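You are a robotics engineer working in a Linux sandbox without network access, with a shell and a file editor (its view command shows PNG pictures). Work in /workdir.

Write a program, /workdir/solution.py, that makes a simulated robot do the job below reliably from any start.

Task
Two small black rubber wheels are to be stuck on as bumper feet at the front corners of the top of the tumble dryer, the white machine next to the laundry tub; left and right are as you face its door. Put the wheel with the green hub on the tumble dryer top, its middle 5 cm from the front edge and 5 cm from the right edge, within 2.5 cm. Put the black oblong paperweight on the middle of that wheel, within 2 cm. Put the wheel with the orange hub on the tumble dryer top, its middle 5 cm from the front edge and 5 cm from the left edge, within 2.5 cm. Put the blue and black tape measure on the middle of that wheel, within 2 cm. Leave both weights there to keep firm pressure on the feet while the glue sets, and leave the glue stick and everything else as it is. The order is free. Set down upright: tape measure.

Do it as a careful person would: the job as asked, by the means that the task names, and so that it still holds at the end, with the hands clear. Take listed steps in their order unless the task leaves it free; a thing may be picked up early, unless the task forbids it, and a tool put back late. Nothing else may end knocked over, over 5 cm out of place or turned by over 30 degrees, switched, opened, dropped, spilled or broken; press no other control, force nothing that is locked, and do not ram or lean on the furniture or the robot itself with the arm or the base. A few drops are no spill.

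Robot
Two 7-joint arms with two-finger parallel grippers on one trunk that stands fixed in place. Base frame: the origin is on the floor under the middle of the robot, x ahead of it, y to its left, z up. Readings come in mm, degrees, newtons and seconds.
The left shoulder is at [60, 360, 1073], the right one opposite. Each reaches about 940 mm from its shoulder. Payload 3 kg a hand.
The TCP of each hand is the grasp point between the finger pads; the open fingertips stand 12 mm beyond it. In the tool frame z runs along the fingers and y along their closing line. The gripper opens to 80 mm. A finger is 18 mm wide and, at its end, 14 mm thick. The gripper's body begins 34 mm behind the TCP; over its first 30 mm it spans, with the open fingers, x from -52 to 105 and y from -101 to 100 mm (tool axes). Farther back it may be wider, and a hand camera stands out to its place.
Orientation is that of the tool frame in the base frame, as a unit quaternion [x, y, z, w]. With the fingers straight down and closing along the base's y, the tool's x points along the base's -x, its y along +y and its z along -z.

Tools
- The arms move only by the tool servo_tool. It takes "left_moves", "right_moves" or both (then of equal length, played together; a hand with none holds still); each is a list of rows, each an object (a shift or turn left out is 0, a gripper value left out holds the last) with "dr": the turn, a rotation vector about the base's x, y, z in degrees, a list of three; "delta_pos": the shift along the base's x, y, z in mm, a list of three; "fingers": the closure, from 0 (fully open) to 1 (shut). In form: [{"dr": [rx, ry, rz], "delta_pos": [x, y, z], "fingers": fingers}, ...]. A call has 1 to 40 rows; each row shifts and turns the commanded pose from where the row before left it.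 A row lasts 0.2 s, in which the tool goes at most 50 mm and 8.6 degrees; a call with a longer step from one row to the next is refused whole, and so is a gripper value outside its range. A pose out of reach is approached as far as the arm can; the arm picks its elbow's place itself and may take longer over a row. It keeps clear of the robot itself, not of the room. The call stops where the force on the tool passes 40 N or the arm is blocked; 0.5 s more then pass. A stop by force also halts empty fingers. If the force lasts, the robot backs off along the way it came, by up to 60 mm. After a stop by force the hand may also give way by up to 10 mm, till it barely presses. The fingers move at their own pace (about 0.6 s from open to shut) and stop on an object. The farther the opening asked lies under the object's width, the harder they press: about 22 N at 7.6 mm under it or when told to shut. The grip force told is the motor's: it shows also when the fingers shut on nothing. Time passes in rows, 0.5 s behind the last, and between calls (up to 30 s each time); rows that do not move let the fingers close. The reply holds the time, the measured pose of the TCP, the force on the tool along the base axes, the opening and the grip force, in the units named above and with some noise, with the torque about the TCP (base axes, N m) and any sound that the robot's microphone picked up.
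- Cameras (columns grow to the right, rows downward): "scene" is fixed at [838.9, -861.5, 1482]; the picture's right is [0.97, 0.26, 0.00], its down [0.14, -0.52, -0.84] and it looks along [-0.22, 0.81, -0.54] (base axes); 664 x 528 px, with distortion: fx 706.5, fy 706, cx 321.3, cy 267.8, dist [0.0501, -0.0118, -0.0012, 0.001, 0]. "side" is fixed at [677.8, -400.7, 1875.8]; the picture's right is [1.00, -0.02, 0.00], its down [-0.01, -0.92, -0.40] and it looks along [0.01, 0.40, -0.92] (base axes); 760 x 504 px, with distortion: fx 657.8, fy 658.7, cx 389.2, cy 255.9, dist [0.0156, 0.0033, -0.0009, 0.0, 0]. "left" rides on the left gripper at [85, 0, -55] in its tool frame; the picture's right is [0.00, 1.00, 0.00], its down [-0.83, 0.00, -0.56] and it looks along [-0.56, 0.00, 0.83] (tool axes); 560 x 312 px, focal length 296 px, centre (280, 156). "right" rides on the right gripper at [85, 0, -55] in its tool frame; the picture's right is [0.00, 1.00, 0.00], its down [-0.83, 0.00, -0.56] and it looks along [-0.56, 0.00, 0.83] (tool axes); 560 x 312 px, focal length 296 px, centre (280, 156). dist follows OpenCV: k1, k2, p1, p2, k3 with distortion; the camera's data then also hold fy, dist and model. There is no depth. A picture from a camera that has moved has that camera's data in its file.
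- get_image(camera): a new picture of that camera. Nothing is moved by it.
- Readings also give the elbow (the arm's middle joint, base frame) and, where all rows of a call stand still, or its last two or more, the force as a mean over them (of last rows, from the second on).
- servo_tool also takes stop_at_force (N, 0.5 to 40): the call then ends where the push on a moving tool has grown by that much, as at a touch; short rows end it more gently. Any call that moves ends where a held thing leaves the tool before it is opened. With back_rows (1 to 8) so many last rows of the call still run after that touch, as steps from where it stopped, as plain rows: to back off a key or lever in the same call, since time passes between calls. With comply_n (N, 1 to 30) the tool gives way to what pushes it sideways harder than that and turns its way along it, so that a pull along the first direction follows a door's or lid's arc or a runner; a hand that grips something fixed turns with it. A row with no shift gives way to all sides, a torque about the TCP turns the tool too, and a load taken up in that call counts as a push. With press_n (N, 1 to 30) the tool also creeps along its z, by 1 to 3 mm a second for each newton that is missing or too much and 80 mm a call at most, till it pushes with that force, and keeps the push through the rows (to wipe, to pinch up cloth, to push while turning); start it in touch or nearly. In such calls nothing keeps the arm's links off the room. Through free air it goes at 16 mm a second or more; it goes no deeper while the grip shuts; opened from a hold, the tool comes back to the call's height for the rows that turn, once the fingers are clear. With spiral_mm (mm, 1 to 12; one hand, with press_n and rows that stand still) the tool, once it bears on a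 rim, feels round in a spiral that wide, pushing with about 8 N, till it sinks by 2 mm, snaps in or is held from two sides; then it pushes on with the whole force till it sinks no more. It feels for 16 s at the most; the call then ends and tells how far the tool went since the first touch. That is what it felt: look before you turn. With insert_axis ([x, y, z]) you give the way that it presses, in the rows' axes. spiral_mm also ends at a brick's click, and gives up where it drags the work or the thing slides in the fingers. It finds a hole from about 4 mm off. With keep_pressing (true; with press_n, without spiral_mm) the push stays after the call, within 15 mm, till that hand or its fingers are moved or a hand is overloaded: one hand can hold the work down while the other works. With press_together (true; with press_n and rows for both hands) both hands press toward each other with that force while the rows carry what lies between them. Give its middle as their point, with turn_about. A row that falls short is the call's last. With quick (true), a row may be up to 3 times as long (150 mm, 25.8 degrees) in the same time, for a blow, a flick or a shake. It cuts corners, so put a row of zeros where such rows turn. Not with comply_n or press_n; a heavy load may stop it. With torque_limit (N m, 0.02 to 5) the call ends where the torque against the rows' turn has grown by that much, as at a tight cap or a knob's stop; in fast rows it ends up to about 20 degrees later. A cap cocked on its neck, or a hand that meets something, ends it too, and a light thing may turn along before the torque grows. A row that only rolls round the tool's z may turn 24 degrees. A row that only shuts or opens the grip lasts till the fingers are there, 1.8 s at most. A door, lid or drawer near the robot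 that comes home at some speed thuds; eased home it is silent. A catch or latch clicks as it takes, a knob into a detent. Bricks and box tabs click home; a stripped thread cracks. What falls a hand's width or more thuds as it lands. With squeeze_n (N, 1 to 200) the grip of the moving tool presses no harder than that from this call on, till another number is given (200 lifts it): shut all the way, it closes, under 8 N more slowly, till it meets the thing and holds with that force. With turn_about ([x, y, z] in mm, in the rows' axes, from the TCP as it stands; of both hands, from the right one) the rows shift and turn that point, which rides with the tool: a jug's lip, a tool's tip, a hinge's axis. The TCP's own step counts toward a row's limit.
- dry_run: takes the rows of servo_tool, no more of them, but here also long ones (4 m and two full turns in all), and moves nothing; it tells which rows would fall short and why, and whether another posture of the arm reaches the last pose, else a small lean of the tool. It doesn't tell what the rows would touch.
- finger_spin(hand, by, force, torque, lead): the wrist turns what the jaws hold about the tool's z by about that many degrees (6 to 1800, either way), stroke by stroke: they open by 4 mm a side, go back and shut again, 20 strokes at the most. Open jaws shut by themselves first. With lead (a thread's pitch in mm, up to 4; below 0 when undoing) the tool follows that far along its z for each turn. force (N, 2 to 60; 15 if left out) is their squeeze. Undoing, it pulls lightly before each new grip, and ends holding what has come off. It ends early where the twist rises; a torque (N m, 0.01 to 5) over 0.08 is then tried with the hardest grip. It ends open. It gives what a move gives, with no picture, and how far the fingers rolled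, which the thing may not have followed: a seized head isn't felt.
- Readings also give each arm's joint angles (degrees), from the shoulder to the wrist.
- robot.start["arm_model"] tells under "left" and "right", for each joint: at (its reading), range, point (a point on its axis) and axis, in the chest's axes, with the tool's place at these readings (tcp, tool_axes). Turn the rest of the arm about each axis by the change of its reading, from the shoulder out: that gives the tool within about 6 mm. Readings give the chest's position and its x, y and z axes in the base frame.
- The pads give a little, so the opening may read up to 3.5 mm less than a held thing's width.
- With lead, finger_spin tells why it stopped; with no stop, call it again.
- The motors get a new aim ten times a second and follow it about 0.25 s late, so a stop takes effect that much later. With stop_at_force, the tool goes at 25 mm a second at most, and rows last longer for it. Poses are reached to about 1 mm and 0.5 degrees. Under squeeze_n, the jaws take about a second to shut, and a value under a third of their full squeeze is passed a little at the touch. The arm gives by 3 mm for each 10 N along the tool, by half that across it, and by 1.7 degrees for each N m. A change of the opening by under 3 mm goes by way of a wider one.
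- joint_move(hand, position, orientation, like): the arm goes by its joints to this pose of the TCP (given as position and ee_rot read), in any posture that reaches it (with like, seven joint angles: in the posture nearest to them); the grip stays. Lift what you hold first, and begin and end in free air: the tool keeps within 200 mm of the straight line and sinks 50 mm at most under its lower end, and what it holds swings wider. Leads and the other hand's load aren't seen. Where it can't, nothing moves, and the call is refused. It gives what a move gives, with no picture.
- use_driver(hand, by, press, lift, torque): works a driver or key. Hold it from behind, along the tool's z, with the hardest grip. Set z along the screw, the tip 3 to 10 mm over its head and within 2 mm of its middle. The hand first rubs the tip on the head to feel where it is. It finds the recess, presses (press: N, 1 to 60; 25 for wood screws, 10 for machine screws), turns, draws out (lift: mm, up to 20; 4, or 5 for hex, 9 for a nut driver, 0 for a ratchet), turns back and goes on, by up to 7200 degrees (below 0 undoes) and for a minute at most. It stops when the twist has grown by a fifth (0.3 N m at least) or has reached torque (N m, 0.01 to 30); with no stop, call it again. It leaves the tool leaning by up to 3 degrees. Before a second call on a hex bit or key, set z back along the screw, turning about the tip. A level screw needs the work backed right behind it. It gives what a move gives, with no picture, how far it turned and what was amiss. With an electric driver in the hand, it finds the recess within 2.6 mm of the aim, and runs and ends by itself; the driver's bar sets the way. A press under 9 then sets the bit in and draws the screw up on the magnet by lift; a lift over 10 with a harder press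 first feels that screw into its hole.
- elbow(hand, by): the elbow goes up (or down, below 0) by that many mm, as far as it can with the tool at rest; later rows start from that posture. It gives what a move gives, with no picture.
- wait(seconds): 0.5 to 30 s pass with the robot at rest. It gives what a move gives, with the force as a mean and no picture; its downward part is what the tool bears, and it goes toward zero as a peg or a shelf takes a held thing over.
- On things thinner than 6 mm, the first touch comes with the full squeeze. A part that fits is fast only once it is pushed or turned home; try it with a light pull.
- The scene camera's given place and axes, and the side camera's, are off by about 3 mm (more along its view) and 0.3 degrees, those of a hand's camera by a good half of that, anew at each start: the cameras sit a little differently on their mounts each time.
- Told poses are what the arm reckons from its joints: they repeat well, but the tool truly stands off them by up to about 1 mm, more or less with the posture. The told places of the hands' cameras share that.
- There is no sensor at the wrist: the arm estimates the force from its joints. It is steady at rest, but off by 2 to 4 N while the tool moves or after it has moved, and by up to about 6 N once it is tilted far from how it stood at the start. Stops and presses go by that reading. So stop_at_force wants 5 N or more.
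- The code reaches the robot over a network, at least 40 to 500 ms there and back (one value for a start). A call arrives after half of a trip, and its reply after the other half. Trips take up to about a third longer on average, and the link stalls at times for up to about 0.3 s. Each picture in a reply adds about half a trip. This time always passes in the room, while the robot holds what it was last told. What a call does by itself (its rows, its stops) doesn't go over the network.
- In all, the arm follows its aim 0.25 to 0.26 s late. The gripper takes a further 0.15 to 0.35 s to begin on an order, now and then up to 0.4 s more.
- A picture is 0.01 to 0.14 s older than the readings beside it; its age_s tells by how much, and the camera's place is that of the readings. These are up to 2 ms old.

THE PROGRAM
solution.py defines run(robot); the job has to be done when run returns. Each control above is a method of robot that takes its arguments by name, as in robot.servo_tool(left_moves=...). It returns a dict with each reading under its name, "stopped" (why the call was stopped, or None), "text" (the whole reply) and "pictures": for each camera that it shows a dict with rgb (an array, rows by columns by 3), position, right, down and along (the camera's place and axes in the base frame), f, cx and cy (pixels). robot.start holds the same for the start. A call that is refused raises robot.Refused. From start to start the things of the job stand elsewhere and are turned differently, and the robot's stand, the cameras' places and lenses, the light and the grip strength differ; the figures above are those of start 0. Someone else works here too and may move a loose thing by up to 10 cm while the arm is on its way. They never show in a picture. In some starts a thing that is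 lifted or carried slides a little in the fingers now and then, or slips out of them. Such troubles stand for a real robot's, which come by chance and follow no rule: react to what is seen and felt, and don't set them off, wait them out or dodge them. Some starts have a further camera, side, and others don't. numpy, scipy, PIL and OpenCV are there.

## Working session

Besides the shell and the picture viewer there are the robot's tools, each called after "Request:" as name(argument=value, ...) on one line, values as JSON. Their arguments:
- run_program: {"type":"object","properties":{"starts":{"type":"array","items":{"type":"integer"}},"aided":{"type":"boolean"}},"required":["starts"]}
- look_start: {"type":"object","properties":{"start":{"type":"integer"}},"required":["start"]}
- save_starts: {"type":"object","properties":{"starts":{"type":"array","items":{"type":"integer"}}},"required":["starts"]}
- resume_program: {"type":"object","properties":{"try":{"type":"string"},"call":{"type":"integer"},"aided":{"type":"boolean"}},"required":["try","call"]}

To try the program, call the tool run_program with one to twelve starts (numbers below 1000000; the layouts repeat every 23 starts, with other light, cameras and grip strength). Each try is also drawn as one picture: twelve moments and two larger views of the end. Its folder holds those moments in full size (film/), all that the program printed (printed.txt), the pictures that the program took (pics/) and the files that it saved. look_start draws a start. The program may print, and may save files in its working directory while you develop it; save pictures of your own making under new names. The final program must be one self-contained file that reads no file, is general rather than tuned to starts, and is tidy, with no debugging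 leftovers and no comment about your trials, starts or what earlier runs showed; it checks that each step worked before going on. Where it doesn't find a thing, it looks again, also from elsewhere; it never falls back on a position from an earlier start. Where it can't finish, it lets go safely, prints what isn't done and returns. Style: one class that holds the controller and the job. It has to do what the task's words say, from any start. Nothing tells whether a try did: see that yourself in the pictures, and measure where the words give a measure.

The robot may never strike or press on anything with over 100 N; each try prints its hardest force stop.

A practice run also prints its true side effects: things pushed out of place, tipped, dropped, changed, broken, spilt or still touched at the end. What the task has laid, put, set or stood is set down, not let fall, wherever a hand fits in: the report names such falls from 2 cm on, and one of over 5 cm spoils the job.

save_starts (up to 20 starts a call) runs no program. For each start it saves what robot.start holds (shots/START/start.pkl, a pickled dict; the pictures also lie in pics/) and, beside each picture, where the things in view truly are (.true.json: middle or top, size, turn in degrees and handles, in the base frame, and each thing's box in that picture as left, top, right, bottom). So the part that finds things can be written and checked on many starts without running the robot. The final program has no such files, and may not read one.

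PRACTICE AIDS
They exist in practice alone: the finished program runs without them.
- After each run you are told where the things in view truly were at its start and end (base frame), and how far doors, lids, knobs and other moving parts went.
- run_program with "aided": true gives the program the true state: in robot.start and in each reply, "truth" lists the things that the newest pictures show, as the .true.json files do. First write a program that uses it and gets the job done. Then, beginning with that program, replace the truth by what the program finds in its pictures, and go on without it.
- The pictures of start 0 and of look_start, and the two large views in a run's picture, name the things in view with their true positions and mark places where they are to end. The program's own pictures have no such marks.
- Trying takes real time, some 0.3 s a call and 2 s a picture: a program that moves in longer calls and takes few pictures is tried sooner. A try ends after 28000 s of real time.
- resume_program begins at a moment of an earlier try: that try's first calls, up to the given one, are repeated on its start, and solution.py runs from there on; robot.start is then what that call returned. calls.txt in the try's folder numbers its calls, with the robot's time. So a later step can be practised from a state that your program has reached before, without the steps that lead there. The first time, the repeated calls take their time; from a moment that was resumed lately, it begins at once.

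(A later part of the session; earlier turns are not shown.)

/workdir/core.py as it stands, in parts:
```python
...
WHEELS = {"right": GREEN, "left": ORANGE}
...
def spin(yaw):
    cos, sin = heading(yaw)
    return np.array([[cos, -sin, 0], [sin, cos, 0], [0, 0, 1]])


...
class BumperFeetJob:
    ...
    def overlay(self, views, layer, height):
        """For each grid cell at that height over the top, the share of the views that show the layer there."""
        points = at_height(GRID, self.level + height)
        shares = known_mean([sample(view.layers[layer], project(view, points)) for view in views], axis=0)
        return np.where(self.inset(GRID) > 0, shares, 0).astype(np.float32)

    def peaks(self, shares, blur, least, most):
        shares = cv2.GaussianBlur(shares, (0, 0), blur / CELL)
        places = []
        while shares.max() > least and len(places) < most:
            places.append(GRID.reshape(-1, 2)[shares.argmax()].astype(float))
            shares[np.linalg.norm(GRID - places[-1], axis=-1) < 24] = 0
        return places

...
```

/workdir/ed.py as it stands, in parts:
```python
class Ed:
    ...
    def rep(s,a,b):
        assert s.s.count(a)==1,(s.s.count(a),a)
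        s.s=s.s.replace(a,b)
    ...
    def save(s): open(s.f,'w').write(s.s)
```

```bash
cd /workdir && cat > d15.py <<'E'
import re,glob,numpy as np
for f in sorted(glob.glob('runs/0[01][89012]_*/dev.txt')):
    lines=open(f).read().split('\n');prev=None;flag=None;moved=None
    for l in lines:
        if 'survey level' in l:
            cur={m[0]:np.array([float(m[1]),float(m[2])]) for m in re.findall(r'(gr|or|pa|ta)\[ *(-?\d+) +(-?\d+)\]',l)}
            if prev:
                for n in cur:
                    if n in prev and np.linalg.norm(cur[n]-prev[n])>40 and (flag or n!=moved):
                        p=cur[n];print(f[5:-8],n,'(target)' if n==moved else '(other)',prev[n],p,'d %.0f'%np.linalg.norm(p-prev[n]),'nearest %.0f'%min(np.linalg.norm(p-cur[k]) for k in cur if k!=n),'reach %.0f'%min(np.linalg.norm([p[0]-60,p[1]-s,215]) for s in(360,-360)),flag)
            prev=cur;flag=None
        if 'MOVE' in l: moved=l.split('MOVE ')[1][:2]
        if 'not where' in l or 'did not close' in l or 'did not get down' in l: flag=l.split('PRINT ')[1][:25]
E
python3 d15.py
```

```text
008_start22 pa (target) [ 916. -234.] [ 959. -278.] d 62 nearest 284 reach 928 The hand did not get down
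008_start4 gr (target) [737. -69.] [657. -19.] d 94 nearest 262 reach 720 The fingers did not close
009_start13 gr (target) [ 637. -106.] [ 614. -166.] d 64 nearest 206 reach 625 The fingers did not close
009_start21 gr (target) [726. -83.] [680. -59.] d 52 nearest 103 reach 722 The green wheel is not wh
010_start34 or (target) [748.  50.] [807. -26.] d 96 nearest 115 reach 846 The fingers did not close
010_start37 or (target) [738.  68.] [703. 116.] d 59 nearest 149 reach 721 The orange wheel is not w
011_start30 pa (target) [ 739. -278.] [ 736. -198.] d 80 nearest 76 reach 728 The paperweight is not wh
011_start31 gr (target) [ 672. -156.] [ 755. -154.] d 83 nearest 45 reach 756 The green wheel is not wh
011_start37 gr (target) [733. -27.] [786. -16.] d 54 nearest 82 reach 832 The green wheel is not wh
011_start43 or (target) [627.  45.] [691.  75.] d 71 nearest 213 reach 725 The orange wheel is not w
012_start60 or (target) [736.  69.] [765. 125.] d 63 nearest 131 reach 774 The orange wheel is not w
012_start63 pa (target) [ 814. -245.] [ 857. -217.] d 51 nearest 152 reach 838 The paperweight is not wh
012_start66 gr (target) [ 627. -122.] [ 678. -169.] d 69 nearest 139 reach 682 The fingers did not close
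```

```bash
cd /workdir && wc -l core.py && sed -n 1,420p core.py
```

```text
795 core.py
"""Puts two bumper feet on the front corners of a tumble dryer's top and weighs them down.

Lengths are in mm, angles in degrees, all in the base frame. A hand's pose is (x, y, z, yaw, tilt):
the fingers close level, their camera faces along the yaw and they lean that way by the tilt.
"""
import itertools
from types import SimpleNamespace

import cv2
import numpy as np
from scipy.optimize import minimize
from scipy.spatial.transform import Rotation

GREEN, ORANGE, PAPERWEIGHT, TAPE = "green wheel", "orange wheel", "paperweight", "tape measure"
WHEELS = {"right": GREEN, "left": ORANGE}
WEIGHTS = {"right": PAPERWEIGHT, "left": TAPE}
SIZES = {GREEN: (36, 36, 12), ORANGE: (36, 36, 12), PAPERWEIGHT: (70, 35, 28), TAPE: (72, 32, 67)}
SIDES = {"left": 1, "right": -1}
INSET = 50  # from a wheel's middle to the two edges of its corner
WHEEL_HEIGHT = 12
CARRY = 40  # a carried thing's height over the top
SKIM = 25  # a weight's height over the top on the last stretch to its wheel
HOVER = 110  # distance along the fingers from which a grip is approached
BESIDE = 80  # how far from its wheel a carried weight stops for a last check
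SLIDE = 8  # how far a weight may slide down in the fingers before it is taken anew
TOUCH = 7  # force in N that counts as contact
UP = np.array([0.0, 0.0, 1.0, 0.0, 0.0])

# Viewpoints of the left hand, mirrored for the right one. The hands rest at REST.
REST = (630, 330, 1200, 0, 33)
VIEWPOINTS = ((730, 140, 1200, 0, 48), (630, 140, 1220, 0, 35), REST)
SPARE_VIEWPOINTS = ((560, 200, 1300, 0, 42), (740, 300, 1180, 0, 42), REST)

# Where a thing may be put for a while, or a carry may go round by: distances from the front and left edges.
SPOTS = [*itertools.product((80,), (220, 300, 380)), *itertools.product((160, 240), (80, 190, 300, 410, 520))]

# Grid on which the pictures are laid over each other.
CELL = 3
GRID = np.stack(np.meshgrid(np.arange(400, 1250, CELL), np.arange(-600, 600, CELL), indexing="ij"), axis=-1)


def heading(yaw):
    yaw = np.radians(yaw)
    return np.stack([np.cos(yaw), np.sin(yaw)], axis=-1)


def at_height(places, z):
    return np.concatenate([places, np.full(np.shape(places)[:-1] + (1,), z)], axis=-1)


def spin(yaw):
    cos, sin = heading(yaw)
    return np.array([[cos, -sin, 0], [sin, cos, 0], [0, 0, 1]])


def orientation(poses):
    yaw, tilt = np.asarray(poses, float).T[3:]
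    return Rotation.from_euler("ZYX", np.stack([yaw, -tilt, 0 * yaw + 180], axis=-1), degrees=True)


def backed_off(poses, distance):
    return poses - distance * orientation(poses).apply([0, 0, 1]) @ np.eye(3, 5)


def apart(first, second):
    return float(np.linalg.norm(first[:2] - second[:2]))


def box_points(low, high, spacing=14):
    axes = [np.linspace(a, b, int(abs(b - a) / spacing) + 2) for a, b in zip(low, high)]
    points = np.array(list(itertools.product(*axes)))
    return points[((points == low) | (points == high)).any(axis=1)]


def box_distance(box, points):
    beyond = abs((points - box.centre) @ spin(box.yaw)) - box.size / 2
    return np.linalg.norm(np.maximum(beyond, 0), axis=-1) + np.minimum(beyond.max(axis=-1), 0)


def project(view, points):
    local = (points - view.position) @ view.axes.T
    return view.focal * local[..., :2] / np.maximum(local[..., 2:], 1.0) + view.centre


def sample(image, pixels):
    flat = pixels.reshape(-1, pixels.shape[-2], 2).astype(np.float32)
    values = cv2.remap(image, flat, None, cv2.INTER_LINEAR, borderValue=(np.nan,) * 3)
    return values.reshape(pixels.shape[:-1] + image.shape[2:])


def known_mean(values, axis=None, least=1):
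    return np.nansum(values, axis=axis) / np.maximum(np.isfinite(values).sum(axis=axis), least)


def is_wheel(thing):
    return thing.name in WHEELS.values()


def by_score(thing):
    return -thing.score


def by_cost(move):
    return move.cost


def cheapest(moves):
    return min(filter(None, moves), key=by_cost, default=None)


def hull_points(name):
    """Points whose convex hull is a thing's dark body, about its middle."""
    circle = heading(np.arange(0, 360, 18))
    if name == PAPERWEIGHT:
        ball = np.array([way for way in itertools.product((0, 0.5, 1), repeat=3) if max(way) == 1])
        corner = 9 * ball / np.linalg.norm(ball, axis=1, keepdims=True) + (24.7, 7.4, 4.2)
        return np.vstack([corner * signs for signs in itertools.product((-1, 1), repeat=3)])
    if name == TAPE:
        case = np.vstack([35 * circle, [(35, -29), (-35, -29), (32, -33.5), (-32, -33.5)]])
        layers = ((case, 14.5), (case, -14.5), (25.3 * circle, 19.5), (25.3 * circle, -19.5))
        return np.array([(x, y, z) for profile, y in layers for x, z in profile])
    return np.vstack([at_height(17.8 * circle, z) for z in (-5.2, 5.2)])


HULLS = {name: hull_points(name) for name in SIZES}
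FINGER = np.vstack([box_points((-10, 0, -12), (10, 15, 12)), box_points((-11, 0, -34), (11, 27, -18))])
HAND = np.vstack([
    box_points((-26, -101, -100), (26, 101, -34)),
    box_points((-52, -16, -80), (-30, 16, -42)),
    box_points((30, -18, -90), (105, 18, -34)),
    box_points((-45, -45, -240), (45, 45, -110), 24),
])


class BumperFeetJob:
    def __init__(self, robot):
        self.robot = robot
        self.reading = robot.start
        chest, axes = np.array(robot.start["chest position"]), np.array(robot.start["chest axes"])
        self.shoulders = {arm: chest + robot.start["arm_model"][arm]["point"][1] @ axes for arm in SIDES}
        self.level = None  # height of the dryer's top
        self.top = None  # its edges, each as a point and an outward direction
        self.things = {}  # wheels and weights as last seen
        self.fixtures = []  # what else stands on the top
        self.postures = {}  # joint angles of the arms at rest
        self.failed_grips = {arm: [] for arm in SIDES}
        self.carrying = None

    # ---------------------------------------------------------------- arms

    def pose(self, arm):
        yaw, pitch, _ = Rotation.from_quat(self.reading[arm + "_ee_rot"]).as_euler("ZYX", degrees=True)
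        yaw = SIDES[arm] * ((SIDES[arm] * yaw + 120) % 360 - 120)
        return np.r_[self.reading[arm + "_position"], yaw, -pitch]

    def width(self, arm):
        return self.reading[arm + "_gripper_width"]

    def rows(self, arm, target, count):
        poses = np.linspace(self.pose(arm), target, count + 1)
        turns = [Rotation.from_quat(self.reading[arm + "_ee_rot"]), *orientation(poses[1:])]
        return [
            {"delta_pos": shift.tolist(), "dr": (after * before.inv()).as_rotvec(degrees=True).tolist()}
            for shift, before, after in zip(np.diff(poses[:, :3], axis=0), turns, turns[1:])
        ]

    def move(self, targets, step=45, **options):
        """Moves each named hand straight to its pose; tells whether all of them got there."""
        ways = [target - self.pose(arm) for arm, target in targets.items()]
        count = 1 + int(max(max(np.linalg.norm(way[:3]) / step, np.linalg.norm(way[3:]) / 7) for way in ways))
        rows = {arm + "_moves": self.rows(arm, target, count) for arm, target in targets.items()}
        for first in range(0, count, 40):
            self.reading = self.robot.servo_tool(**{key: row[first:first + 40] for key, row in rows.items()}, **options)
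            if self.reading["stopped"]:
                return False
        return all(np.abs(self.pose(arm) - target).max() < 5 for arm, target in targets.items())

    def travel(self, targets, **options):
        """A move through free air that has to succeed."""
        if not (self.move(targets, **options) or self.move(targets, **options)):
            raise RuntimeError(f"an arm did not get where it was sent ({self.reading['stopped'] or 'out of reach'})")

    def lower(self, arm, height):
        """Lowers the hand gently towards that height; tells whether it touched something."""
        target = self.pose(arm)
        target[2] = height
        self.move({arm: target}, step=2, stop_at_force=TOUCH)
        return bool(self.reading["stopped"])

    def set_fingers(self, arm, width):
        self.reading = self.robot.servo_tool(**{arm + "_moves": [{"fingers": 1 - width / 80}]})

    def station(self, arm, viewpoint):
        return np.array(viewpoint, float) * (1, SIDES[arm], 1, SIDES[arm], 1)

    def withdraw(self, arm):
        """Takes an empty hand back along its fingers, clear of the things, and on to its usual rest posture."""
        pose, rest = self.pose(arm), self.station(arm, REST)
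        if pose[2] < self.level + HOVER:
            self.travel({arm: backed_off(pose, HOVER)}, step=20)
        self.travel({arm: (self.pose(arm) + rest) / 2})
        try:
            self.reading = self.robot.joint_move(
                hand=arm, position=rest[:3].tolist(), orientation=orientation(rest).as_quat().tolist(), like=self.postures[arm])
        except self.robot.Refused:
            self.travel({arm: rest})
        self.set_fingers(arm, 80)

    # -------------------------------------------------------------- seeing

    def look(self, arm):
        """A hand camera's picture, white-balanced, with the fingers masked out and its colours sorted."""
        picture = self.robot.get_image(camera=arm)["pictures"][arm]
        view = SimpleNamespace(
            position=np.array(picture["position"]), focal=picture["f"], centre=(picture["cx"], picture["cy"]),
            axes=np.array([picture["right"], picture["down"], picture["along"]]),
        )
        rgb = cv2.GaussianBlur(picture["rgb"].astype(np.float32), (0, 0), 0.8)
        hidden = np.zeros(rgb.shape[:2], np.uint8)
        pose = self.pose(arm)
        for side in (-1, 1):
            finger = (1.15 * FINGER + (0, self.width(arm) / 2 - 2, 0)) * (1, side, 1)
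            pixels = project(view, pose[:3] + orientation(pose).apply(finger))
            cv2.fillConvexPoly(hidden, cv2.convexHull(pixels.astype(np.int32)), 1)
        shown = rgb[hidden == 0]
        rgb /= np.median(shown[shown.min(axis=1) >= np.median(shown.min(axis=1))], axis=0) + 1
        red, green, blue = np.moveaxis(rgb, 2, 0)
        shade = rgb.min(axis=2)
        ground = cv2.morphologyEx(shade, cv2.MORPH_CLOSE, np.ones((81, 81), np.uint8))
        layers = {
            "shade": shade,
            "dark": shade < 0.55 * ground,
            "blue": (blue > 1.4 * red + 0.04) & (blue > 1.2 * green),
            "teal": (np.minimum(green, blue) > 1.4 * red + 0.04) & (abs(green - blue) < 0.14 * green),
            GREEN: (green > 1.25 * red + 0.03) & (green > 1.2 * blue + 0.02),
            ORANGE: (red > 1.3 * green + 0.03) & (green > 1.15 * blue),
        }
        view.layers = {key: np.where(hidden, np.nan, layer).astype(np.float32) for key, layer in layers.items()}
        view.tint = np.where(hidden[..., None], np.nan, np.log(rgb + 0.05)).astype(np.float32)
        return view

    def look_around(self, viewpoints):
        views = []
        for viewpoint in viewpoints:
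            self.travel({arm: self.station(arm, viewpoint) for arm in SIDES})
            views += [self.look(arm) for arm in SIDES]
        return views

    def hub_ray(self, view, name):
        """Direction from the camera to the largest round patch of a hub's colour with a tyre round it."""
        mask = (view.layers[name] > 0.5).astype(np.uint8)
        _, _, stats, middles = cv2.connectedComponentsWithStats(mask)
        for k in 1 + np.argsort(-stats[1:, cv2.CC_STAT_AREA])[:12]:
            _, _, wide, high, area = stats[k]
            tyre = middles[k] + 0.6 * heading(np.arange(0, 360, 15)) * (wide, high)
            if area > max(50, 0.55 * max(wide, high) ** 2) and np.nansum(sample(view.layers["dark"], tyre)) > 19:
                ray = np.r_[(middles[k] - view.centre) / view.focal, 1] @ view.axes
                return ray / np.linalg.norm(ray)
        return None

    def triangulate_hubs(self, views):
        """Where the rays to each hub cross, for every pair of views that agree."""
        crossings = []
        for name in WHEELS.values():
            rays = [(view.position, ray) for view in views if (ray := self.hub_ray(view, name)) is not None]
            for (first, u), (second, v) in itertools.combinations(rays, 2):
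                a, b = np.linalg.lstsq(np.c_[u, -v], second - first, rcond=None)[0]
                if u @ v < 0.96 and np.linalg.norm(first + a * u - second - b * v) < 12:
                    crossings.append(first + a * u)
        return np.array(crossings)

    def find_edge(self, views, origin, yaws):
        """The first straight break in the top's colour on the way out from origin: a point and its direction."""
        ways, distances = heading(yaws), np.arange(-30, 520, 2)
        across = np.linspace(-140, 140, 40)[:, None] * heading(yaws + 90)[:, None, None]
        lines = distances[:, None, None] * ways[:, None, None] + across
        breaks = []
        for view in views:
            pixels = project(view, at_height(origin + lines, self.level))
            tint, dark = sample(view.tint, pixels), sample(view.layers["dark"], pixels)
            breaks.append(np.where(dark[:, :-4] < 0.5, abs(tint[:, 4:] - tint[:, :-4]).max(axis=-1), np.nan))
        breaks = np.array(breaks)
        straight = (known_mean(np.heaviside(breaks - 0.06, 0), axis=(0, 3), least=30) > 0.65).any(axis=0)
        if not straight.any():
            return None
        first = straight.argmax()
        strength = known_mean(np.minimum(breaks, 0.3), axis=0).mean(axis=-1)
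        strength = cv2.GaussianBlur(strength, (5, 1), 0)[:, first:first + 9]
        k, n = np.unravel_index(strength.argmax(), strength.shape)
        return SimpleNamespace(point=origin + distances[first + n + 2] * ways[k], yaw=yaws[k], out=ways[k])

    def measure_top(self, views):
        """Finds the top's height from the hubs, then its front and side edges; tells whether that worked."""
        hubs = self.triangulate_hubs(views)
        if not len(hubs):
            return False
        self.level = np.median(hubs[:, 2]) - WHEEL_HEIGHT
        front = self.find_edge(views, hubs[:, :2].mean(axis=0), 180 + np.arange(-20, 21, 2.0))
        if front is None:
            return False
        origin, yaws = front.point - 160 * front.out, front.yaw + np.arange(-5, 5.1, 0.5)
        turns = {"front": 0, "left": -90, "right": 90}
        for _ in range(2):  # the second time square to each other, since the drawer and knobs stand out in front
            edges = {name: self.find_edge(views, origin, yaws + turn) for name, turn in turns.items()}
            if None in edges.values():
                return False
            origin = (edges["left"].point + edges["right"].point) / 2
            yaws = np.median([edges[name].yaw - turn for name, turn in turns.items()], keepdims=True)
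        if 250 < apart(origin, edges["left"].point) < 350:
            self.top = edges
        return self.top is not None

    def place_on_top(self, side, from_front, from_side):
        edges = (self.top["front"], self.top[side])
        limits = [edge.out @ edge.point - inset for edge, inset in zip(edges, (from_front, from_side))]
        return np.linalg.solve([edge.out for edge in edges], limits)

    def inset(self, places):
        """How far inside the top's edges these places lie."""
        return np.min([(edge.point - places) @ edge.out for edge in self.top.values()], axis=0)

    def overlay(self, views, layer, height):
        """For each grid cell at that height over the top, the share of the views that show the layer there."""
        points = at_height(GRID, self.level + height)
        shares = known_mean([sample(view.layers[layer], project(view, points)) for view in views], axis=0)
        return np.where(self.inset(GRID) > 0, shares, 0).astype(np.float32)

    def peaks(self, shares, blur, least, most):
        shares = cv2.GaussianBlur(shares, (0, 0), blur / CELL)
        places = []
        while shares.max() > least and len(places) < most:
            places.append(GRID.reshape(-1, 2)[shares.argmax()].astype(float))
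            shares[np.linalg.norm(GRID - places[-1], axis=-1) < 24] = 0
        return places

    def find_fixtures(self, views):
        """The glue stick, by its teal cap, and the blue drawer cabinet, as boxes to keep clear of."""
        front = self.top["front"]
        caps = self.peaks(self.overlay(views, "teal", 80), 6, 0.3, 1)
        fixtures = [SimpleNamespace(centre=np.r_[cap, self.level + 50], yaw=0, size=np.array([36, 36, 104])) for cap in caps]
        _, labels, stats, _ = cv2.connectedComponentsWithStats((self.overlay(views, "blue", 0) > 0.1).astype(np.uint8))
        for k in 1 + np.flatnonzero(stats[1:, cv2.CC_STAT_WIDTH] * CELL > 125):
            turn = spin(front.yaw + 180)[:2, :2]
            depth, across = (GRID[labels == k] @ turn).T
            near = depth.min()
            low, high = np.array([near - 15, across.min() - 60]), np.array([near + 300, across[depth < near + 20].max() + 3])
            fixtures.append(SimpleNamespace(
                centre=np.r_[turn @ (low + high) / 2, self.level + 160], yaw=front.yaw, size=np.r_[high - low, 320]))
        return fixtures

    def thing(self, name, place, yaw=0.0, lying=False, lift=0.0):
        size = np.array(SIZES[name], float)[[0, 2, 1] if lying else [0, 1, 2]]
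        centre = np.r_[place[:2], self.level + lift + size[2] / 2]
        return SimpleNamespace(name=name, centre=centre, yaw=yaw, lying=lying, lift=lift, size=size, score=0.0)

    def outline(self, view, thing, change=(0, 0, 0, 0), count=80):
        """Pixels evenly round a thing's silhouette, shifted and turned by change, with their outward normals."""
        body = HULLS[thing.name][:, [0, 2, 1] if thing.lying else [0, 1, 2]]
        points = thing.centre + change[:3] + body @ spin(thing.yaw + change[3]).T
        hull = cv2.convexHull(project(view, points).astype(np.float32))[:, 0]
        steps = np.roll(hull, -1, axis=0) - hull
        lengths = np.linalg.norm(steps, axis=1) + 1e-6
        ends = np.cumsum(lengths)
        along = (np.arange(count) + 0.5) / count * ends[-1]
        k = np.searchsorted(ends, along)
        tangents = steps[k] / lengths[k, None]
        return hull[k] + tangents * (along - ends[k] + lengths[k])[:, None], tangents[:, ::-1] * (1, -1)

    def contrast(self, views, thing, change=(0, 0, 0, 0), probe=1.2):
        """How well the pictures go from dark to light across the thing's silhouette, from -1 to 1."""
        rises = []
        for view in views:
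            rim, outward = self.outline(view, thing, change)
            reach = max(1.5, probe * view.focal / np.linalg.norm(thing.centre - view.position))
            probes = rim + np.array([-reach, reach, reach + 3])[:, None, None] * outward
            inside, outside, beyond = sample(view.layers["shade"], probes)
            rises.append(1.5 * (outside - inside) / (np.maximum(outside, beyond) + 0.1))
        return known_mean(np.tanh(rises), least=40)

    def fit(self, views, thing, free="xyt", probes=(6, 2.5, 0.8)):
        """The thing, shifted along x, y, z and turned (t), as far as these are free, to match the pictures."""
        freedoms = np.eye(4)[["xyzt".index(letter) for letter in free]]
        amounts = np.zeros(len(free))
        for probe in probes:
            simplex = amounts + np.vstack([0 * amounts, probe * np.eye(len(free))])
            best = minimize(
                lambda trial: -self.contrast(views, thing, trial @ freedoms, probe), amounts, method="Nelder-Mead",
                options={"initial_simplex": simplex, "xatol": probe / 8, "fatol": 0.01},
            )
            amounts = best.x
        change = amounts @ freedoms
        return SimpleNamespace(**{**vars(thing), "centre": thing.centre + change[:3], "yaw": thing.yaw + change[3], "score": -best.fun})

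    def right_colour(self, views, weight):
        """Whether there is blue within the outline just if this is to be the tape measure."""
        blue = []
        for view in views:
            rim, _ = self.outline(view, weight)
            middle = rim.mean(axis=0)
            blue.append(sample(view.layers["blue"], middle + np.linspace(0.3, 0.9, 7)[:, None, None] * (rim - middle)))
        return (known_mean(blue) > 0.03) == (weight.name == TAPE)

    def find_wheel(self, views, name):
        seeds = self.peaks(self.overlay(views, name, WHEEL_HEIGHT), 5, 0.2, 3)
        wheels = [self.fit(views, self.thing(name, seed), "xy", (2.5, 0.8)) for seed in seeds]
        return min((wheel for wheel in wheels if wheel.score > 0.3), key=by_score, default=None)

    def best_fit(self, views, guesses):
        """Fits the guesses at a weight, fewer and finer each round; gives the best, if the pictures bear it out."""
        for free, probes, most in (("xyt", (8,), None), ("xyt", (4,), 12), ("xyzt", (3, 1), 5)):
            guesses = sorted((self.fit(views, guess, free, probes) for guess in guesses[:most]), key=by_score)
        return next((weight for weight in guesses if weight.score > 0.3 and self.right_colour(views, weight)), None)

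    def find_weight(self, views, name):
        """Tries the weight's shape at each dark patch on the top; the tape measure may also lie on its side."""
        dark = self.overlay(views, "dark", SIZES[name][2] / 2)
        for box in self.fixtures:
            dark[box_distance(box, at_height(GRID, box.centre[2])) < 0] = 0
        seeds = [seed for seed in self.peaks(dark, 14, 0.4, 10) if self.right_colour(views, self.thing(name, seed))]
        expected = [self.things[name]] if name in self.things else []
```

```bash
cd /workdir && sed -n 420,900p core.py
```

```text
        expected = [self.things[name]] if name in self.things else []
        found = self.best_fit(views, expected + [self.thing(name, seed, yaw) for seed in seeds for yaw in range(0, 180, 30)])
        if name == TAPE and (not found or found.score < 0.42):
            lying = self.best_fit(views, [self.thing(name, seed, yaw, True) for seed in seeds for yaw in range(0, 360, 45)])
            if lying and (not found or lying.score > found.score + 0.05):
                return lying
        return found

    def covers(self, weight, wheel):
        """Whether the one is a weight that rests on the other, a wheel."""
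        over = box_distance(weight, np.r_[wheel.centre[:2], weight.centre[2]]) < 12
        return over and is_wheel(wheel) and not is_wheel(weight)

    def take_stock(self, views):
        """Renews what is known of the top and all on it; tells whether every thing is accounted for."""
        if self.top is None and not self.measure_top(views):
            return False
        self.fixtures = self.find_fixtures(views)
        weights = [weight for name in WEIGHTS.values() if (weight := self.find_weight(views, name))]
        wheels = []
        for name in WHEELS.values():
            wheel, before = self.find_wheel(views, name), self.things.get(name)
            if not wheel and before and any(self.covers(weight, before) for weight in weights):
                wheel = before
            wheels += [wheel] if wheel else []
        self.things = {wheel.name: wheel for wheel in wheels}
        for weight in weights:
            lift = WHEEL_HEIGHT * any(self.covers(weight, wheel) for wheel in wheels)
            self.things[weight.name] = self.fit(views, self.thing(weight.name, weight.centre, weight.yaw, weight.lying, lift))
        return len(self.things) == len(SIZES)

    def survey(self, thorough=False):
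        """Looks the top over, and once more from elsewhere if anything is missing."""
        views = self.look_around(VIEWPOINTS)
        if thorough or not self.take_stock(views):
            self.take_stock(views + self.look_around(SPARE_VIEWPOINTS))
        if self.top is None:
            raise RuntimeError("the dryer's top was not found")

    def recheck(self, arm, thing):
        """The thing as the hand's camera now shows it from close by, or None if it is no longer there."""
        views = [self.look(arm)]
        expected = self.thing(thing.name, thing.centre, thing.yaw, thing.lying, thing.lift)
        seen = self.fit(views, expected, "xy" if is_wheel(thing) else "xyt", (5, 2.5, 1.2))
        if seen.score > 0.25 and apart(seen.centre, thing.centre) < 10 and abs(seen.yaw - thing.yaw) < 12:
            return seen
        print(f"The {thing.name} is not where it was.")
        return None

    def held_centre(self, move):
        """Where the middle of the weight that rests on its wheel is: it may have slid along between the fingers."""
        views, pose = [self.look(move.arm)], self.pose(move.arm)
        places = pose[:2] + np.arange(-36, 37)[:, None] * heading(pose[3])
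        return max(places, key=lambda place: self.contrast(views, self.thing(move.thing.name, place, pose[3], lift=WHEEL_HEIGHT)))

    # ------------------------------------------------------------ planning

    def goal(self, side):
        return self.place_on_top(side, INSET, INSET)

    def spots(self):
        return [self.place_on_top("left", *spot) for spot in SPOTS]

    def wheel_done(self, things, side):
        return WHEELS[side] in things and apart(things[WHEELS[side]].centre, self.goal(side)) < 12

    def weight_done(self, things, side):
        weight = things.get(WEIGHTS[side])
        if not weight or not self.wheel_done(things, side) or weight.lying:
            return False
        return apart(weight.centre, things[WHEELS[side]].centre) < 12

    def unfinished(self, things):
        wheels = [WHEELS[side] for side in SIDES if not self.wheel_done(things, side)]
        return wheels + [WEIGHTS[side] for side in SIDES if not self.weight_done(things, side)]

    def reach_offset(self, arm, poses):
        """From the shoulder to where the wrist meets the tool's axis, in the tool's axes."""
        return orientation(poses).inv().apply(poses[:, :3] - self.shoulders[arm]) - (0, 0, 207)

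    def strain(self, arm, poses):
        """How awkward each pose is for the arm, from its link lengths; infinite where it can't be held."""
        x, y, along = self.reach_offset(arm, poses).T
        stretch = np.hypot(along, np.hypot(x, y) - 88)
        forearm = np.arccos(np.clip((stretch ** 2 + 393 ** 2 - 327 ** 2) / (2 * 393 * stretch), -1, 1))
        bend = np.degrees(np.arccos(along / stretch) - forearm) - 12
        twist = SIDES[arm] * np.degrees(np.arctan2(y, x))
        cost = np.maximum(stretch - 680, 0) / 8 + np.maximum(15 - bend, 0) / 5 + abs(twist - 10) / 30
        return np.where((stretch < 714) & (bend > -15) & (twist > -15) & (twist < 165), cost, np.inf)

    def crowding(self, arm, poses, points, obstacles):
        """How close the wrist and these points of the tool come to the obstacles; infinite if too close."""
        inward = -self.reach_offset(arm, poses) * (1, 1, 0)
        inward /= np.linalg.norm(inward, axis=1, keepdims=True)
        wrist = np.stack([88 * inward - (0, 0, 207), 153 * inward - (0, 0, 282)], axis=1)
        turns = orientation(poses).as_matrix().transpose(0, 2, 1)
        gaps = np.full(len(poses), np.inf)
        for parts, radius in ((points, 0), (wrist, 65)):
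            placed = poses[:, None, :3] + parts @ turns
            for box in obstacles:
                gaps = np.minimum(gaps, box_distance(box, placed).min(axis=1) - radius)
        return np.where(gaps > 5, (np.maximum(25 - gaps, 0) / 5) ** 2, np.inf)

    def hand_points(self, width):
        finger = FINGER + (0, width / 2, 0)
        return np.vstack([HAND, finger, finger * (1, -1, 1)])

    def opening(self, thing):
        return thing.size[1] + (30 if thing.name == TAPE else 20)

    def access_costs(self, arm, poses, thing, obstacles):
        """The cost of bringing the open hand to each pose and of lifting the thing from there."""
        above = poses + 12 * UP
        hover = backed_off(above, HOVER)
        on_the_way = hover + 0.15 * (self.station(arm, REST) - hover)
        stages = [poses, poses + CARRY * UP, backed_off(above, 30), backed_off(above, 65), hover]
        costs = np.max([self.strain(arm, stage) for stage in stages], axis=0)
        usable = np.isfinite(costs)
        if usable.any():
            points = self.hand_points(self.opening(thing))
            costs[usable] += np.max([self.crowding(arm, stage[usable], points, obstacles) for stage in [*stages, on_the_way]], axis=0)
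        return costs

    def obstacles(self, things, thing):
        """All that the hand has to keep clear of while it handles the thing, but not a wheel under it."""
        others = [other for other in things.values() if other.name != thing.name]
        return self.fixtures + [other for other in others if not self.covers(thing, other)]

    def grip_height(self, thing, tilt):
        """The TCP's height over a thing's foot: fingertips just off the top, the hand's body clear of it and the thing."""
        cos, sin = heading(tilt)
        fingertips = 12 * cos + 9 * sin
        if is_wheel(thing):
            return fingertips + 2
        return max(fingertips + 4, 52 * sin - 42 * cos + 10, thing.size[2] - 34 + 10 / cos)

    def grips(self, things, thing):
        """For each arm, its few best ways to take the thing across its width; a far one is taken by its near end."""
        if thing.lying or any(self.covers(other, thing) for other in things.values()):
            return []
        found = []
        for arm, side in SIDES.items():
            if is_wheel(thing):
                options = itertools.product(range(-60, 130, 10), range(0, 46, 5), (0, 5))
            else:
                options = itertools.product([(side * thing.yaw + 60) % 180 - 60], range(0, 51, 5), (0, 8, 16, 23, 28))
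            yaws, tilts, backs = np.array(list(options), float).T
            heights = [self.level + thing.lift + self.grip_height(thing, tilt) for tilt in tilts]
            poses = np.c_[thing.centre[:2] - backs[:, None] * heading(side * yaws), heights, side * yaws, tilts]
            costs = self.access_costs(arm, poses, thing, self.obstacles(things, thing)) + tilts / 10 + backs / 3
            for failed in self.failed_grips[arm]:
                costs += 6 * (abs(poses - failed).max(axis=1) < 8)
            found += [SimpleNamespace(cost=costs[k], arm=arm, pose=poses[k]) for k in np.argsort(costs)[:4]]
        return [grip for grip in found if np.isfinite(grip.cost)]

    def route(self, arm, start, ending, points, obstacles):
        """The cost and the stops of the best carry from start, straight or by a detour, through the ending."""
        best = (np.inf, None)
        for via in [None, *self.spots()]:
            stops = [start, *ending]
            if via is not None:
                share = apart(start, via) / (apart(start, via) + apart(via, ending[0]) + 1)
                stops.insert(1, np.r_[via, (start + share * (ending[0] - start))[2:]])
            legs = list(zip(stops, stops[1:]))
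            poses = np.vstack([np.linspace(a, b, 2 + int(apart(a, b) / 25))[1:] for a, b in legs])
            cost = sum(apart(a, b) for a, b in legs) / 150 + self.strain(arm, poses).max() / 2
            if cost < best[0]:
                cost += self.crowding(arm, poses, points, obstacles).max() / 2
                best = min(best, (cost, stops), key=lambda option: option[0])
        return best

    def plan_with(self, things, thing, place, side, grip):
        """The move that begins with this grip and puts the thing down at its best yaw, or None."""
        arm, back, lift = grip.arm, apart(grip.pose, thing.centre), WHEEL_HEIGHT if side else 0
        if side and back > 10:
            return None
        yaws = SIDES[arm] * np.arange(-60, 100, 10)
        puts = np.array([[*place - back * heading(yaw), grip.pose[2] - thing.lift, yaw, grip.pose[4]] for yaw in yaws])
        ends = [puts - np.r_[BESIDE * self.top[side].out, 0, 0, 0], puts] if side else [puts]
        hanging = box_points(-thing.size / 2 - (0, 0, 20), thing.size / 2) @ spin(thing.yaw).T
        load = orientation(grip.pose).inv().apply(thing.centre + hanging - grip.pose[:3])
        obstacles = [box for box in self.obstacles(things, thing) if not side or box is not things[WHEELS[side]]]
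        costs = np.max([self.access_costs(arm, end, thing, obstacles) + self.crowding(arm, end, load, obstacles) for end in ends], axis=0)
        k = np.argmin(costs + abs(yaws - grip.pose[3]) / 90)
        if not np.isfinite(costs[k]):
            return None
        start, ending = grip.pose + (CARRY - thing.lift) * UP, [end[k] + CARRY * UP for end in ends]
        carry, stops = self.route(arm, start, ending, np.vstack([self.hand_points(thing.size[1]), load]), obstacles)
        return stops and SimpleNamespace(
            cost=grip.cost + costs[k] + carry, arm=arm, thing=thing, grip=grip.pose, stops=stops, side=side,
            result=self.thing(thing.name, place, yaws[k], lift=lift))

    def plan(self, things, thing, place, grips, side=None):
        """The best way to move a thing to that place, onto the wheel of that side if one is given."""
        best = None
        for grip in grips:
            if not best or grip.cost < best.cost:
                best = cheapest([best, self.plan_with(things, thing, place, side, grip)])
        if best and self.hinders(things, best.result):
            best.cost += 50
        return best

    def hinders(self, things, thing):
        """Whether the thing, where it is, takes the room needed to grip another that is not yet in place."""
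        others = {name: other for name, other in things.items() if name != thing.name}
        together = {**others, thing.name: thing}
        waiting = [others[name] for name in self.unfinished(together) if name in others]
        near = [other for other in waiting if apart(other.centre, thing.centre) < 160]
        return any(not self.grips(together, other) and self.grips(others, other) for other in near)

    def next_step(self, things):
        """The easiest move that does a step of the job, or None."""
        moves = []
        for side in SIDES:
            wheel, weight = things.get(WHEELS[side]), things.get(WEIGHTS[side])
            if wheel and not self.wheel_done(things, side):
                moves.append(self.plan(things, wheel, self.goal(side), self.grips(things, wheel)))
            elif wheel and weight and not self.weight_done(things, side):
                moves.append(self.plan(things, weight, wheel.centre[:2], self.grips(things, weight), side))
        return cheapest(moves)

    def choose_move(self):
        """A step of the job if one is easy; else maybe a move that clears its way or brings a thing nearer."""
        things = self.things
        best = self.next_step(things)
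        if best and best.cost < 18:
            return best
        asides = []
        for thing in things.values():
            if thing.name in self.unfinished(things) or self.hinders(things, thing):
                grips = self.grips(things, thing)
                moves = [self.plan(things, thing, spot, grips) for spot in self.spots() if apart(spot, thing.centre) > 15]
                asides += sorted(filter(None, moves), key=by_cost)[:8]
        for aside in sorted(asides, key=by_cost):
            if best and aside.cost + 4 > best.cost:
                break
            then = self.next_step({**things, aside.thing.name: aside.result})
            parked = any(apart(spot, aside.thing.centre) <= 15 for spot in self.spots())
            if then or not parked:
                aside.cost += 3 + (then.cost if then else 100)
                best = cheapest([best, aside])
        return best

    # ------------------------------------------------------------- the job

    def holds(self, arm):
        return self.carrying is not None and self.width(arm) > 15

    def approach(self, move):
        """Brings the open hand down round the thing, looking at it again on the way; tells whether it got there."""
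        arm, thing = move.arm, move.thing
        self.set_fingers(arm, self.opening(thing))
        arrived = self.move({arm: backed_off(move.grip + 12 * UP, HOVER)})
        for distance in (45, 0):
            if not arrived:
                break
            seen = self.recheck(arm, thing)
            if not seen:
                return False
            grip = move.grip + np.r_[(seen.centre - thing.centre)[:2], 0, seen.yaw - thing.yaw, 0]
            arrived = self.move({arm: backed_off(grip + 12 * UP, distance)}, step=5, stop_at_force=TOUCH + 3)
        if not arrived:
            print(f"The hand did not get down to the {thing.name}.")
            self.failed_grips[arm].append(move.grip)
        elif self.lower(arm, move.grip[2] - 25 * is_wheel(thing)):  # beside a wheel the fingertips feel for the top
            self.move({arm: self.pose(arm) + 2 * UP})
        return arrived

    def grasp(self, move):
        """Shuts the fingers and fits the carry to where they really are; tells whether they are on the thing."""
        arm, thing = move.arm, move.thing
        shift = self.pose(arm) - move.grip
        self.set_fingers(arm, 0)
        if self.reading["stopped"] or abs(self.width(arm) - thing.size[1]) > 10:
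            print(f"The fingers did not close on the {thing.name}.")
            self.failed_grips[arm].append(move.grip)
            self.set_fingers(arm, self.opening(thing))
            return False
        if is_wheel(thing):
            self.level += shift[2]
        move.stops = [move.stops[0] + shift] + [stop + shift[2] * UP for stop in move.stops[1:]]
        self.carrying = move
        return True

    def carry(self, move, stops):
        """Takes the held thing along the stops; tells whether it got there."""
        for stop in stops:
            arrived = self.move({move.arm: stop}, step=15)
            if not self.holds(move.arm):
                print(f"The {move.thing.name} slipped out of the fingers.")
                return False
            if not arrived:
                print(f"The carry of the {move.thing.name} was cut short.")
                return False
        return True

    def set_down(self, move):
        """Lowers the held thing till it touches; gives how far the hand then is above its height at the bare top."""
        on_top = move.stops[0][2] - CARRY
        if self.holds(move.arm):
            self.lower(move.arm, on_top - 12)
        return self.pose(move.arm)[2] - on_top

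    def load_wheel(self, move):
        """From beside the wheel, puts the held weight on its middle; if in doubt, leaves it standing beside it."""
        arm, wheel = move.arm, self.things[WHEELS[move.side]]
        beside, over = (stop - (CARRY - SKIM) * UP for stop in move.stops[-2:])
        if self.lower(arm, beside[2] - SKIM + SLIDE):
            print(f"The {move.thing.name} has slid in the fingers.")
            return
        seen = self.carry(move, [beside]) and self.recheck(arm, wheel)
        if seen:
            self.things[wheel.name] = seen
            over[:2] += (seen.centre - wheel.centre)[:2]
        if not (seen and self.carry(move, [over])):
            self.set_down(move)
        elif not self.seat(move) and self.holds(arm):
            print(f"The {move.thing.name} did not come to rest on its wheel.")
            rise = (self.pose(arm)[2] + 16 - over[2]) * UP
            self.carry(move, [over + rise, beside + rise])
            self.set_down(move)

    def seat(self, move):
        """Lowers the weight, again a little to one side if it is off the middle; tells whether it is on the wheel."""
        arm, wheel = move.arm, self.things[WHEELS[move.side]]
        for tries_left in (2, 1, 0):
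            height = self.set_down(move)
            if not self.holds(arm) or not -6 < height - WHEEL_HEIGHT < SLIDE + 1:
                return False
            error = wheel.centre[:2] - self.held_centre(move)
            if np.linalg.norm(error) < 6 or not tries_left:
                return True
            raised = self.pose(arm) + 10 * UP
            self.carry(move, [raised, raised + np.r_[error, 0, 0, 0]])

    def transfer(self, move):
        """Makes the move as far as it goes; whatever happens, the hand ends empty and at rest."""
        if self.approach(move) and self.grasp(move):
            if self.carry(move, move.stops[:-1] if move.side else move.stops) and move.side:
                self.load_wheel(move)
            else:
                self.set_down(move)
            self.release(move)
        self.withdraw(move.arm)

    def release(self, move):
        if self.holds(move.arm):
            self.set_fingers(move.arm, self.opening(move.thing))
            self.things[move.thing.name] = move.result
        self.carrying = None

    def run(self):
        try:
            self.travel({arm: self.station(arm, (*REST[:4], 0)) for arm in SIDES})
            self.survey()
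            self.postures = {arm: list(self.reading[arm + "_joint angles"]) for arm in SIDES}
            for _ in range(24):
                move = self.choose_move()
                if not move and self.unfinished(self.things):
                    self.survey(thorough=True)
                    move = self.choose_move()
                if not move:
                    break
                self.transfer(move)
                self.survey()
        except (RuntimeError, self.robot.Refused) as trouble:
            print(f"Stopped: {trouble}")
            if self.carrying:
                self.set_down(self.carrying)
                self.release(self.carrying)
        missing = self.unfinished(self.things) if self.top else list(SIZES)
        print("Not in place: " + ", ".join(missing) if missing else "Both feet are in place and weighted.")


def run(robot):
    BumperFeetJob(robot).run()
```

```bash
cd /workdir && cp core.py solution.py && cp core.py core_v2.py && awk 'length>120{print FILENAME": "FNR": "length}' core.py; cat ed.py; cat d13.py; cat rndplan.py; python -m pyflakes core.py 2>&1 | head
```

```text
core.py: 204: 128
core.py: 340: 125
core.py: 346: 125
core.py: 392: 136
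core.py: 421: 125
core.py: 423: 124
core.py: 448: 126
core.py: 473: 130
core.py: 540: 134
core.py: 549: 123
core.py: 602: 138
core.py: 651: 122
class Ed:
    def __init__(s,f='core.py'): s.f=f;s.s=open(f).read()
    def rep(s,a,b):
        assert s.s.count(a)==1,(s.s.count(a),a)
        s.s=s.s.replace(a,b)
    def between(s,a,b,new):
        assert s.s.count(a)==1,(s.s.count(a),a)
        i=s.s.index(a);k=s.s.index(b,i);s.s=s.s[:i]+new+s.s[k:]
    def save(s): open(s.f,'w').write(s.s)
from simplan import *
j=world(int(sys.argv[1]));n=[k for k in SIZES if k.startswith(sys.argv[2])][0];j.things[n]=j.thing(n,np.array([float(sys.argv[3]),float(sys.argv[4])]));print(play(j))
for n in j.unfinished(j.things):
    print(n,j.things[n].centre,j.grips(j.things,j.things[n]))
print({n:t.centre for n,t in j.things.items()})
from simplan import *
def case(seed):
    rng=np.random.default_rng(seed);s=seed%23;j=world(s);c=np.array(tr(s)['tumble dryer top']['top'])
    n=list(SIZES)[rng.integers(4)]
    for _ in range(200):
        p=j.things[n].centre[:2]+rng.uniform(55,100)*heading(rng.uniform(0,360));t=j.thing(n,p,0.)
        pts=t.centre+box_points(-t.size/2,t.size/2)
        if j.inset(p)<22 or min(np.linalg.norm(t.centre-sh) for sh in j.shoulders.values())>950: continue
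        if min(box_distance(b,pts).min() for b in j.obstacles(j.things,t))>12: break
    j.things[n]=t;t0=time.time();r=play(j,False)
    return seed,s,n,np.round(p).astype(int).tolist(),r,round(time.time()-t0)
if __name__=='__main__':
    for seed in range(int(sys.argv[1]),int(sys.argv[2])):
        print(*case(seed),flush=True)
python3.13: No module named pyflakes
```

```bash
cd /workdir && cat > e20.py <<'EOF'
from ed import Ed
e=Ed()
e.rep('''def box_distance(box, points):
    beyond = abs((points - box.centre) @ spin(box.yaw)) - box.size / 2
    return''','''def box_distance(box, points):
    """Distance from a box, or an upright cylinder if it is round, to each point; below zero inside it."""
    offsets = abs((points - box.centre) @ spin(box.yaw))
    if box.round:
        offsets = np.stack([np.hypot(offsets[..., 0], offsets[..., 1]), 0 * offsets[..., 1], offsets[..., 2]], axis=-1)
    beyond = offsets - box.size / 2
    return''')
e.rep('''def box_distance(box, points):''','''def upright_box(centre, yaw, size, round=False):
    return SimpleNamespace(centre=np.array(centre), yaw=yaw, size=np.array(size), round=round)


def box_distance(box, points):''') if False else None
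e.rep('''        caps = self.peaks(self.overlay(views, "teal", 80), 6, 0.3, 1)
        fixtures = [SimpleNamespace(centre=np.r_[cap, self.level + 50], yaw=0, size=np.array([36, 36, 104])) for cap in caps]
        _, labels, stats, _ = cv2.connectedComponentsWithStats((self.overlay(views, "blue", 0) > 0.1).astype(np.uint8))
''','''        fixtures = [
            SimpleNamespace(centre=np.r_[cap, self.level + 50], yaw=0, size=np.array([36, 36, 104]), round=False)
            for cap in self.peaks(self.overlay(views, "teal", 80), 6, 0.3, 1)
        ]
        _, labels, stats, _ = cv2.connectedComponentsWithStats((self.overlay(views, "blue", 0) > 0.1).astype(np.uint8))
''')
e.rep('''            low, high = np.array([near - 15, across.min() - 60]), np.array([near + 300, across[depth < near + 20].max() + 3])
            fixtures.append(SimpleNamespace(
                centre=np.r_[turn @ (low + high) / 2, self.level + 160], yaw=front.yaw, size=np.r_[high - low, 320]))
''','''            low = np.array([near - 15, across.min() - 60])
            high = np.array([near + 300, across[depth < near + 20].max() + 3])
            centre = np.r_[turn @ (low + high) / 2, self.level + 160]
            fixtures.append(SimpleNamespace(centre=centre, yaw=front.yaw, size=np.r_[high - low, 320], round=False))
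''')
e.rep('''        return SimpleNamespace(name=name, centre=centre, yaw=yaw, lying=lying, lift=lift, size=size, score=0.0)
''','''        return SimpleNamespace(
            name=name, centre=centre, yaw=yaw, size=size, round=name in WHEELS.values(), lying=lying, lift=lift, score=0.0)
''')
e.save()
EOF
python e20.py && export OMP_NUM_THREADS=1 && (python d13.py 15 orange 866 -45; python d13.py 6 orange 908 3) 2>&1 | cut -c1-400; nproc
```

```text
Traceback (most recent call last):
  File "/workdir/d13.py", line 2, in <module>
    j=world(int(sys.argv[1]));n=[k for k in SIZES if k.startswith(sys.argv[2])][0];j.things[n]=j.thing(n,np.array([float(sys.argv[3]),float(sys.argv[4])]));print(play(j))
                                                                                                                                                                  ~~~~^^^
  File "/workdir/simplan.py", line 14, in play
    t=time.time();m=j.choose_move()
                    ~~~~~~~~~~~~~^^
  File "/workdir/core.py", line 652, in choose_move
    best = self.next_step(things)
  File "/workdir/core.py", line 644, in next_step
    moves.append(self.plan(things, wheel, self.goal(side), self.grips(things, wheel)))
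                                                           ~~~~~~~~~~^^^^^^^^^^^^^^^
  File "/workdir/core.py", line 577, in grips
    costs = self.access_costs(arm, poses, thing, self.obstacles(things, thing)) + tilts / 10 + backs / 3
            ~~~~~~~~~~~~~~~~~^^^^^^^^^^^^^^^^^^^^^^^^^^^^^^^^^^^^^^^^^^^^^^^^^^
  File "/workdir/core.py", line 548, in access_costs
    costs[usable] += np.max([self.crowding(arm, stage[usable], points, obstacles) for stage in [*stages, on_the_way]], axis=0)
                             ~~~~~~~~~~~~~^^^^^^^^^^^^^^^^^^^^^^^^^^^^^^^^^^^^^^^
  File "/workdir/core.py", line 528, in crowding
    gaps = np.minimum(gaps, box_distance(box, placed).min(axis=1) - radius)
                            ~~~~~~~~~~~~^^^^^^^^^^^^^
  File "/workdir/core.py", line 78, in box_distance
    if box.round:
       ^^^^^^^^^
AttributeError: 'types.SimpleNamespace' object has no attribute 'round'
Traceback (most recent call last):
  File "/workdir/d13.py", line 2, in <module>
    j=world(int(sys.argv[1]));n=[k for k in SIZES if k.startswith(sys.argv[2])][0];j.things[n]=j.thing(n,np.array([float(sys.argv[3]),float(sys.argv[4])]));print(play(j))
                                                                                                                                                                  ~~~~^^^
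  File "/workdir/simplan.py", line 14, in play
    t=time.time();m=j.choose_move()
                    ~~~~~~~~~~~~~^^
  File "/workdir/core.py", line 652, in choose_move
    best = self.next_step(things)
  File "/workdir/core.py", line 644, in next_step
    moves.append(self.plan(things, wheel, self.goal(side), self.grips(things, wheel)))
                                                           ~~~~~~~~~~^^^^^^^^^^^^^^^
  File "/workdir/core.py", line 577, in grips
    costs = self.access_costs(arm, poses, thing, self.obstacles(things, thing)) + tilts / 10 + backs / 3
            ~~~~~~~~~~~~~~~~~^^^^^^^^^^^^^^^^^^^^^^^^^^^^^^^^^^^^^^^^^^^^^^^^^^
  File "/workdir/core.py", line 548, in access_costs
    costs[usable] += np.max([self.crowding(arm, stage[usable], points, obstacles) for stage in [*stages, on_the_way]], axis=0)
                             ~~~~~~~~~~~~~^^^^^^^^^^^^^^^^^^^^^^^^^^^^^^^^^^^^^^^
  File "/workdir/core.py", line 528, in crowding
    gaps = np.minimum(gaps, box_distance(box, placed).min(axis=1) - radius)
                            ~~~~~~~~~~~~^^^^^^^^^^^^^
  File "/workdir/core.py", line 78, in box_distance
    if box.round:
       ^^^^^^^^^
AttributeError: 'types.SimpleNamespace' object has no attribute 'round'
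1
```

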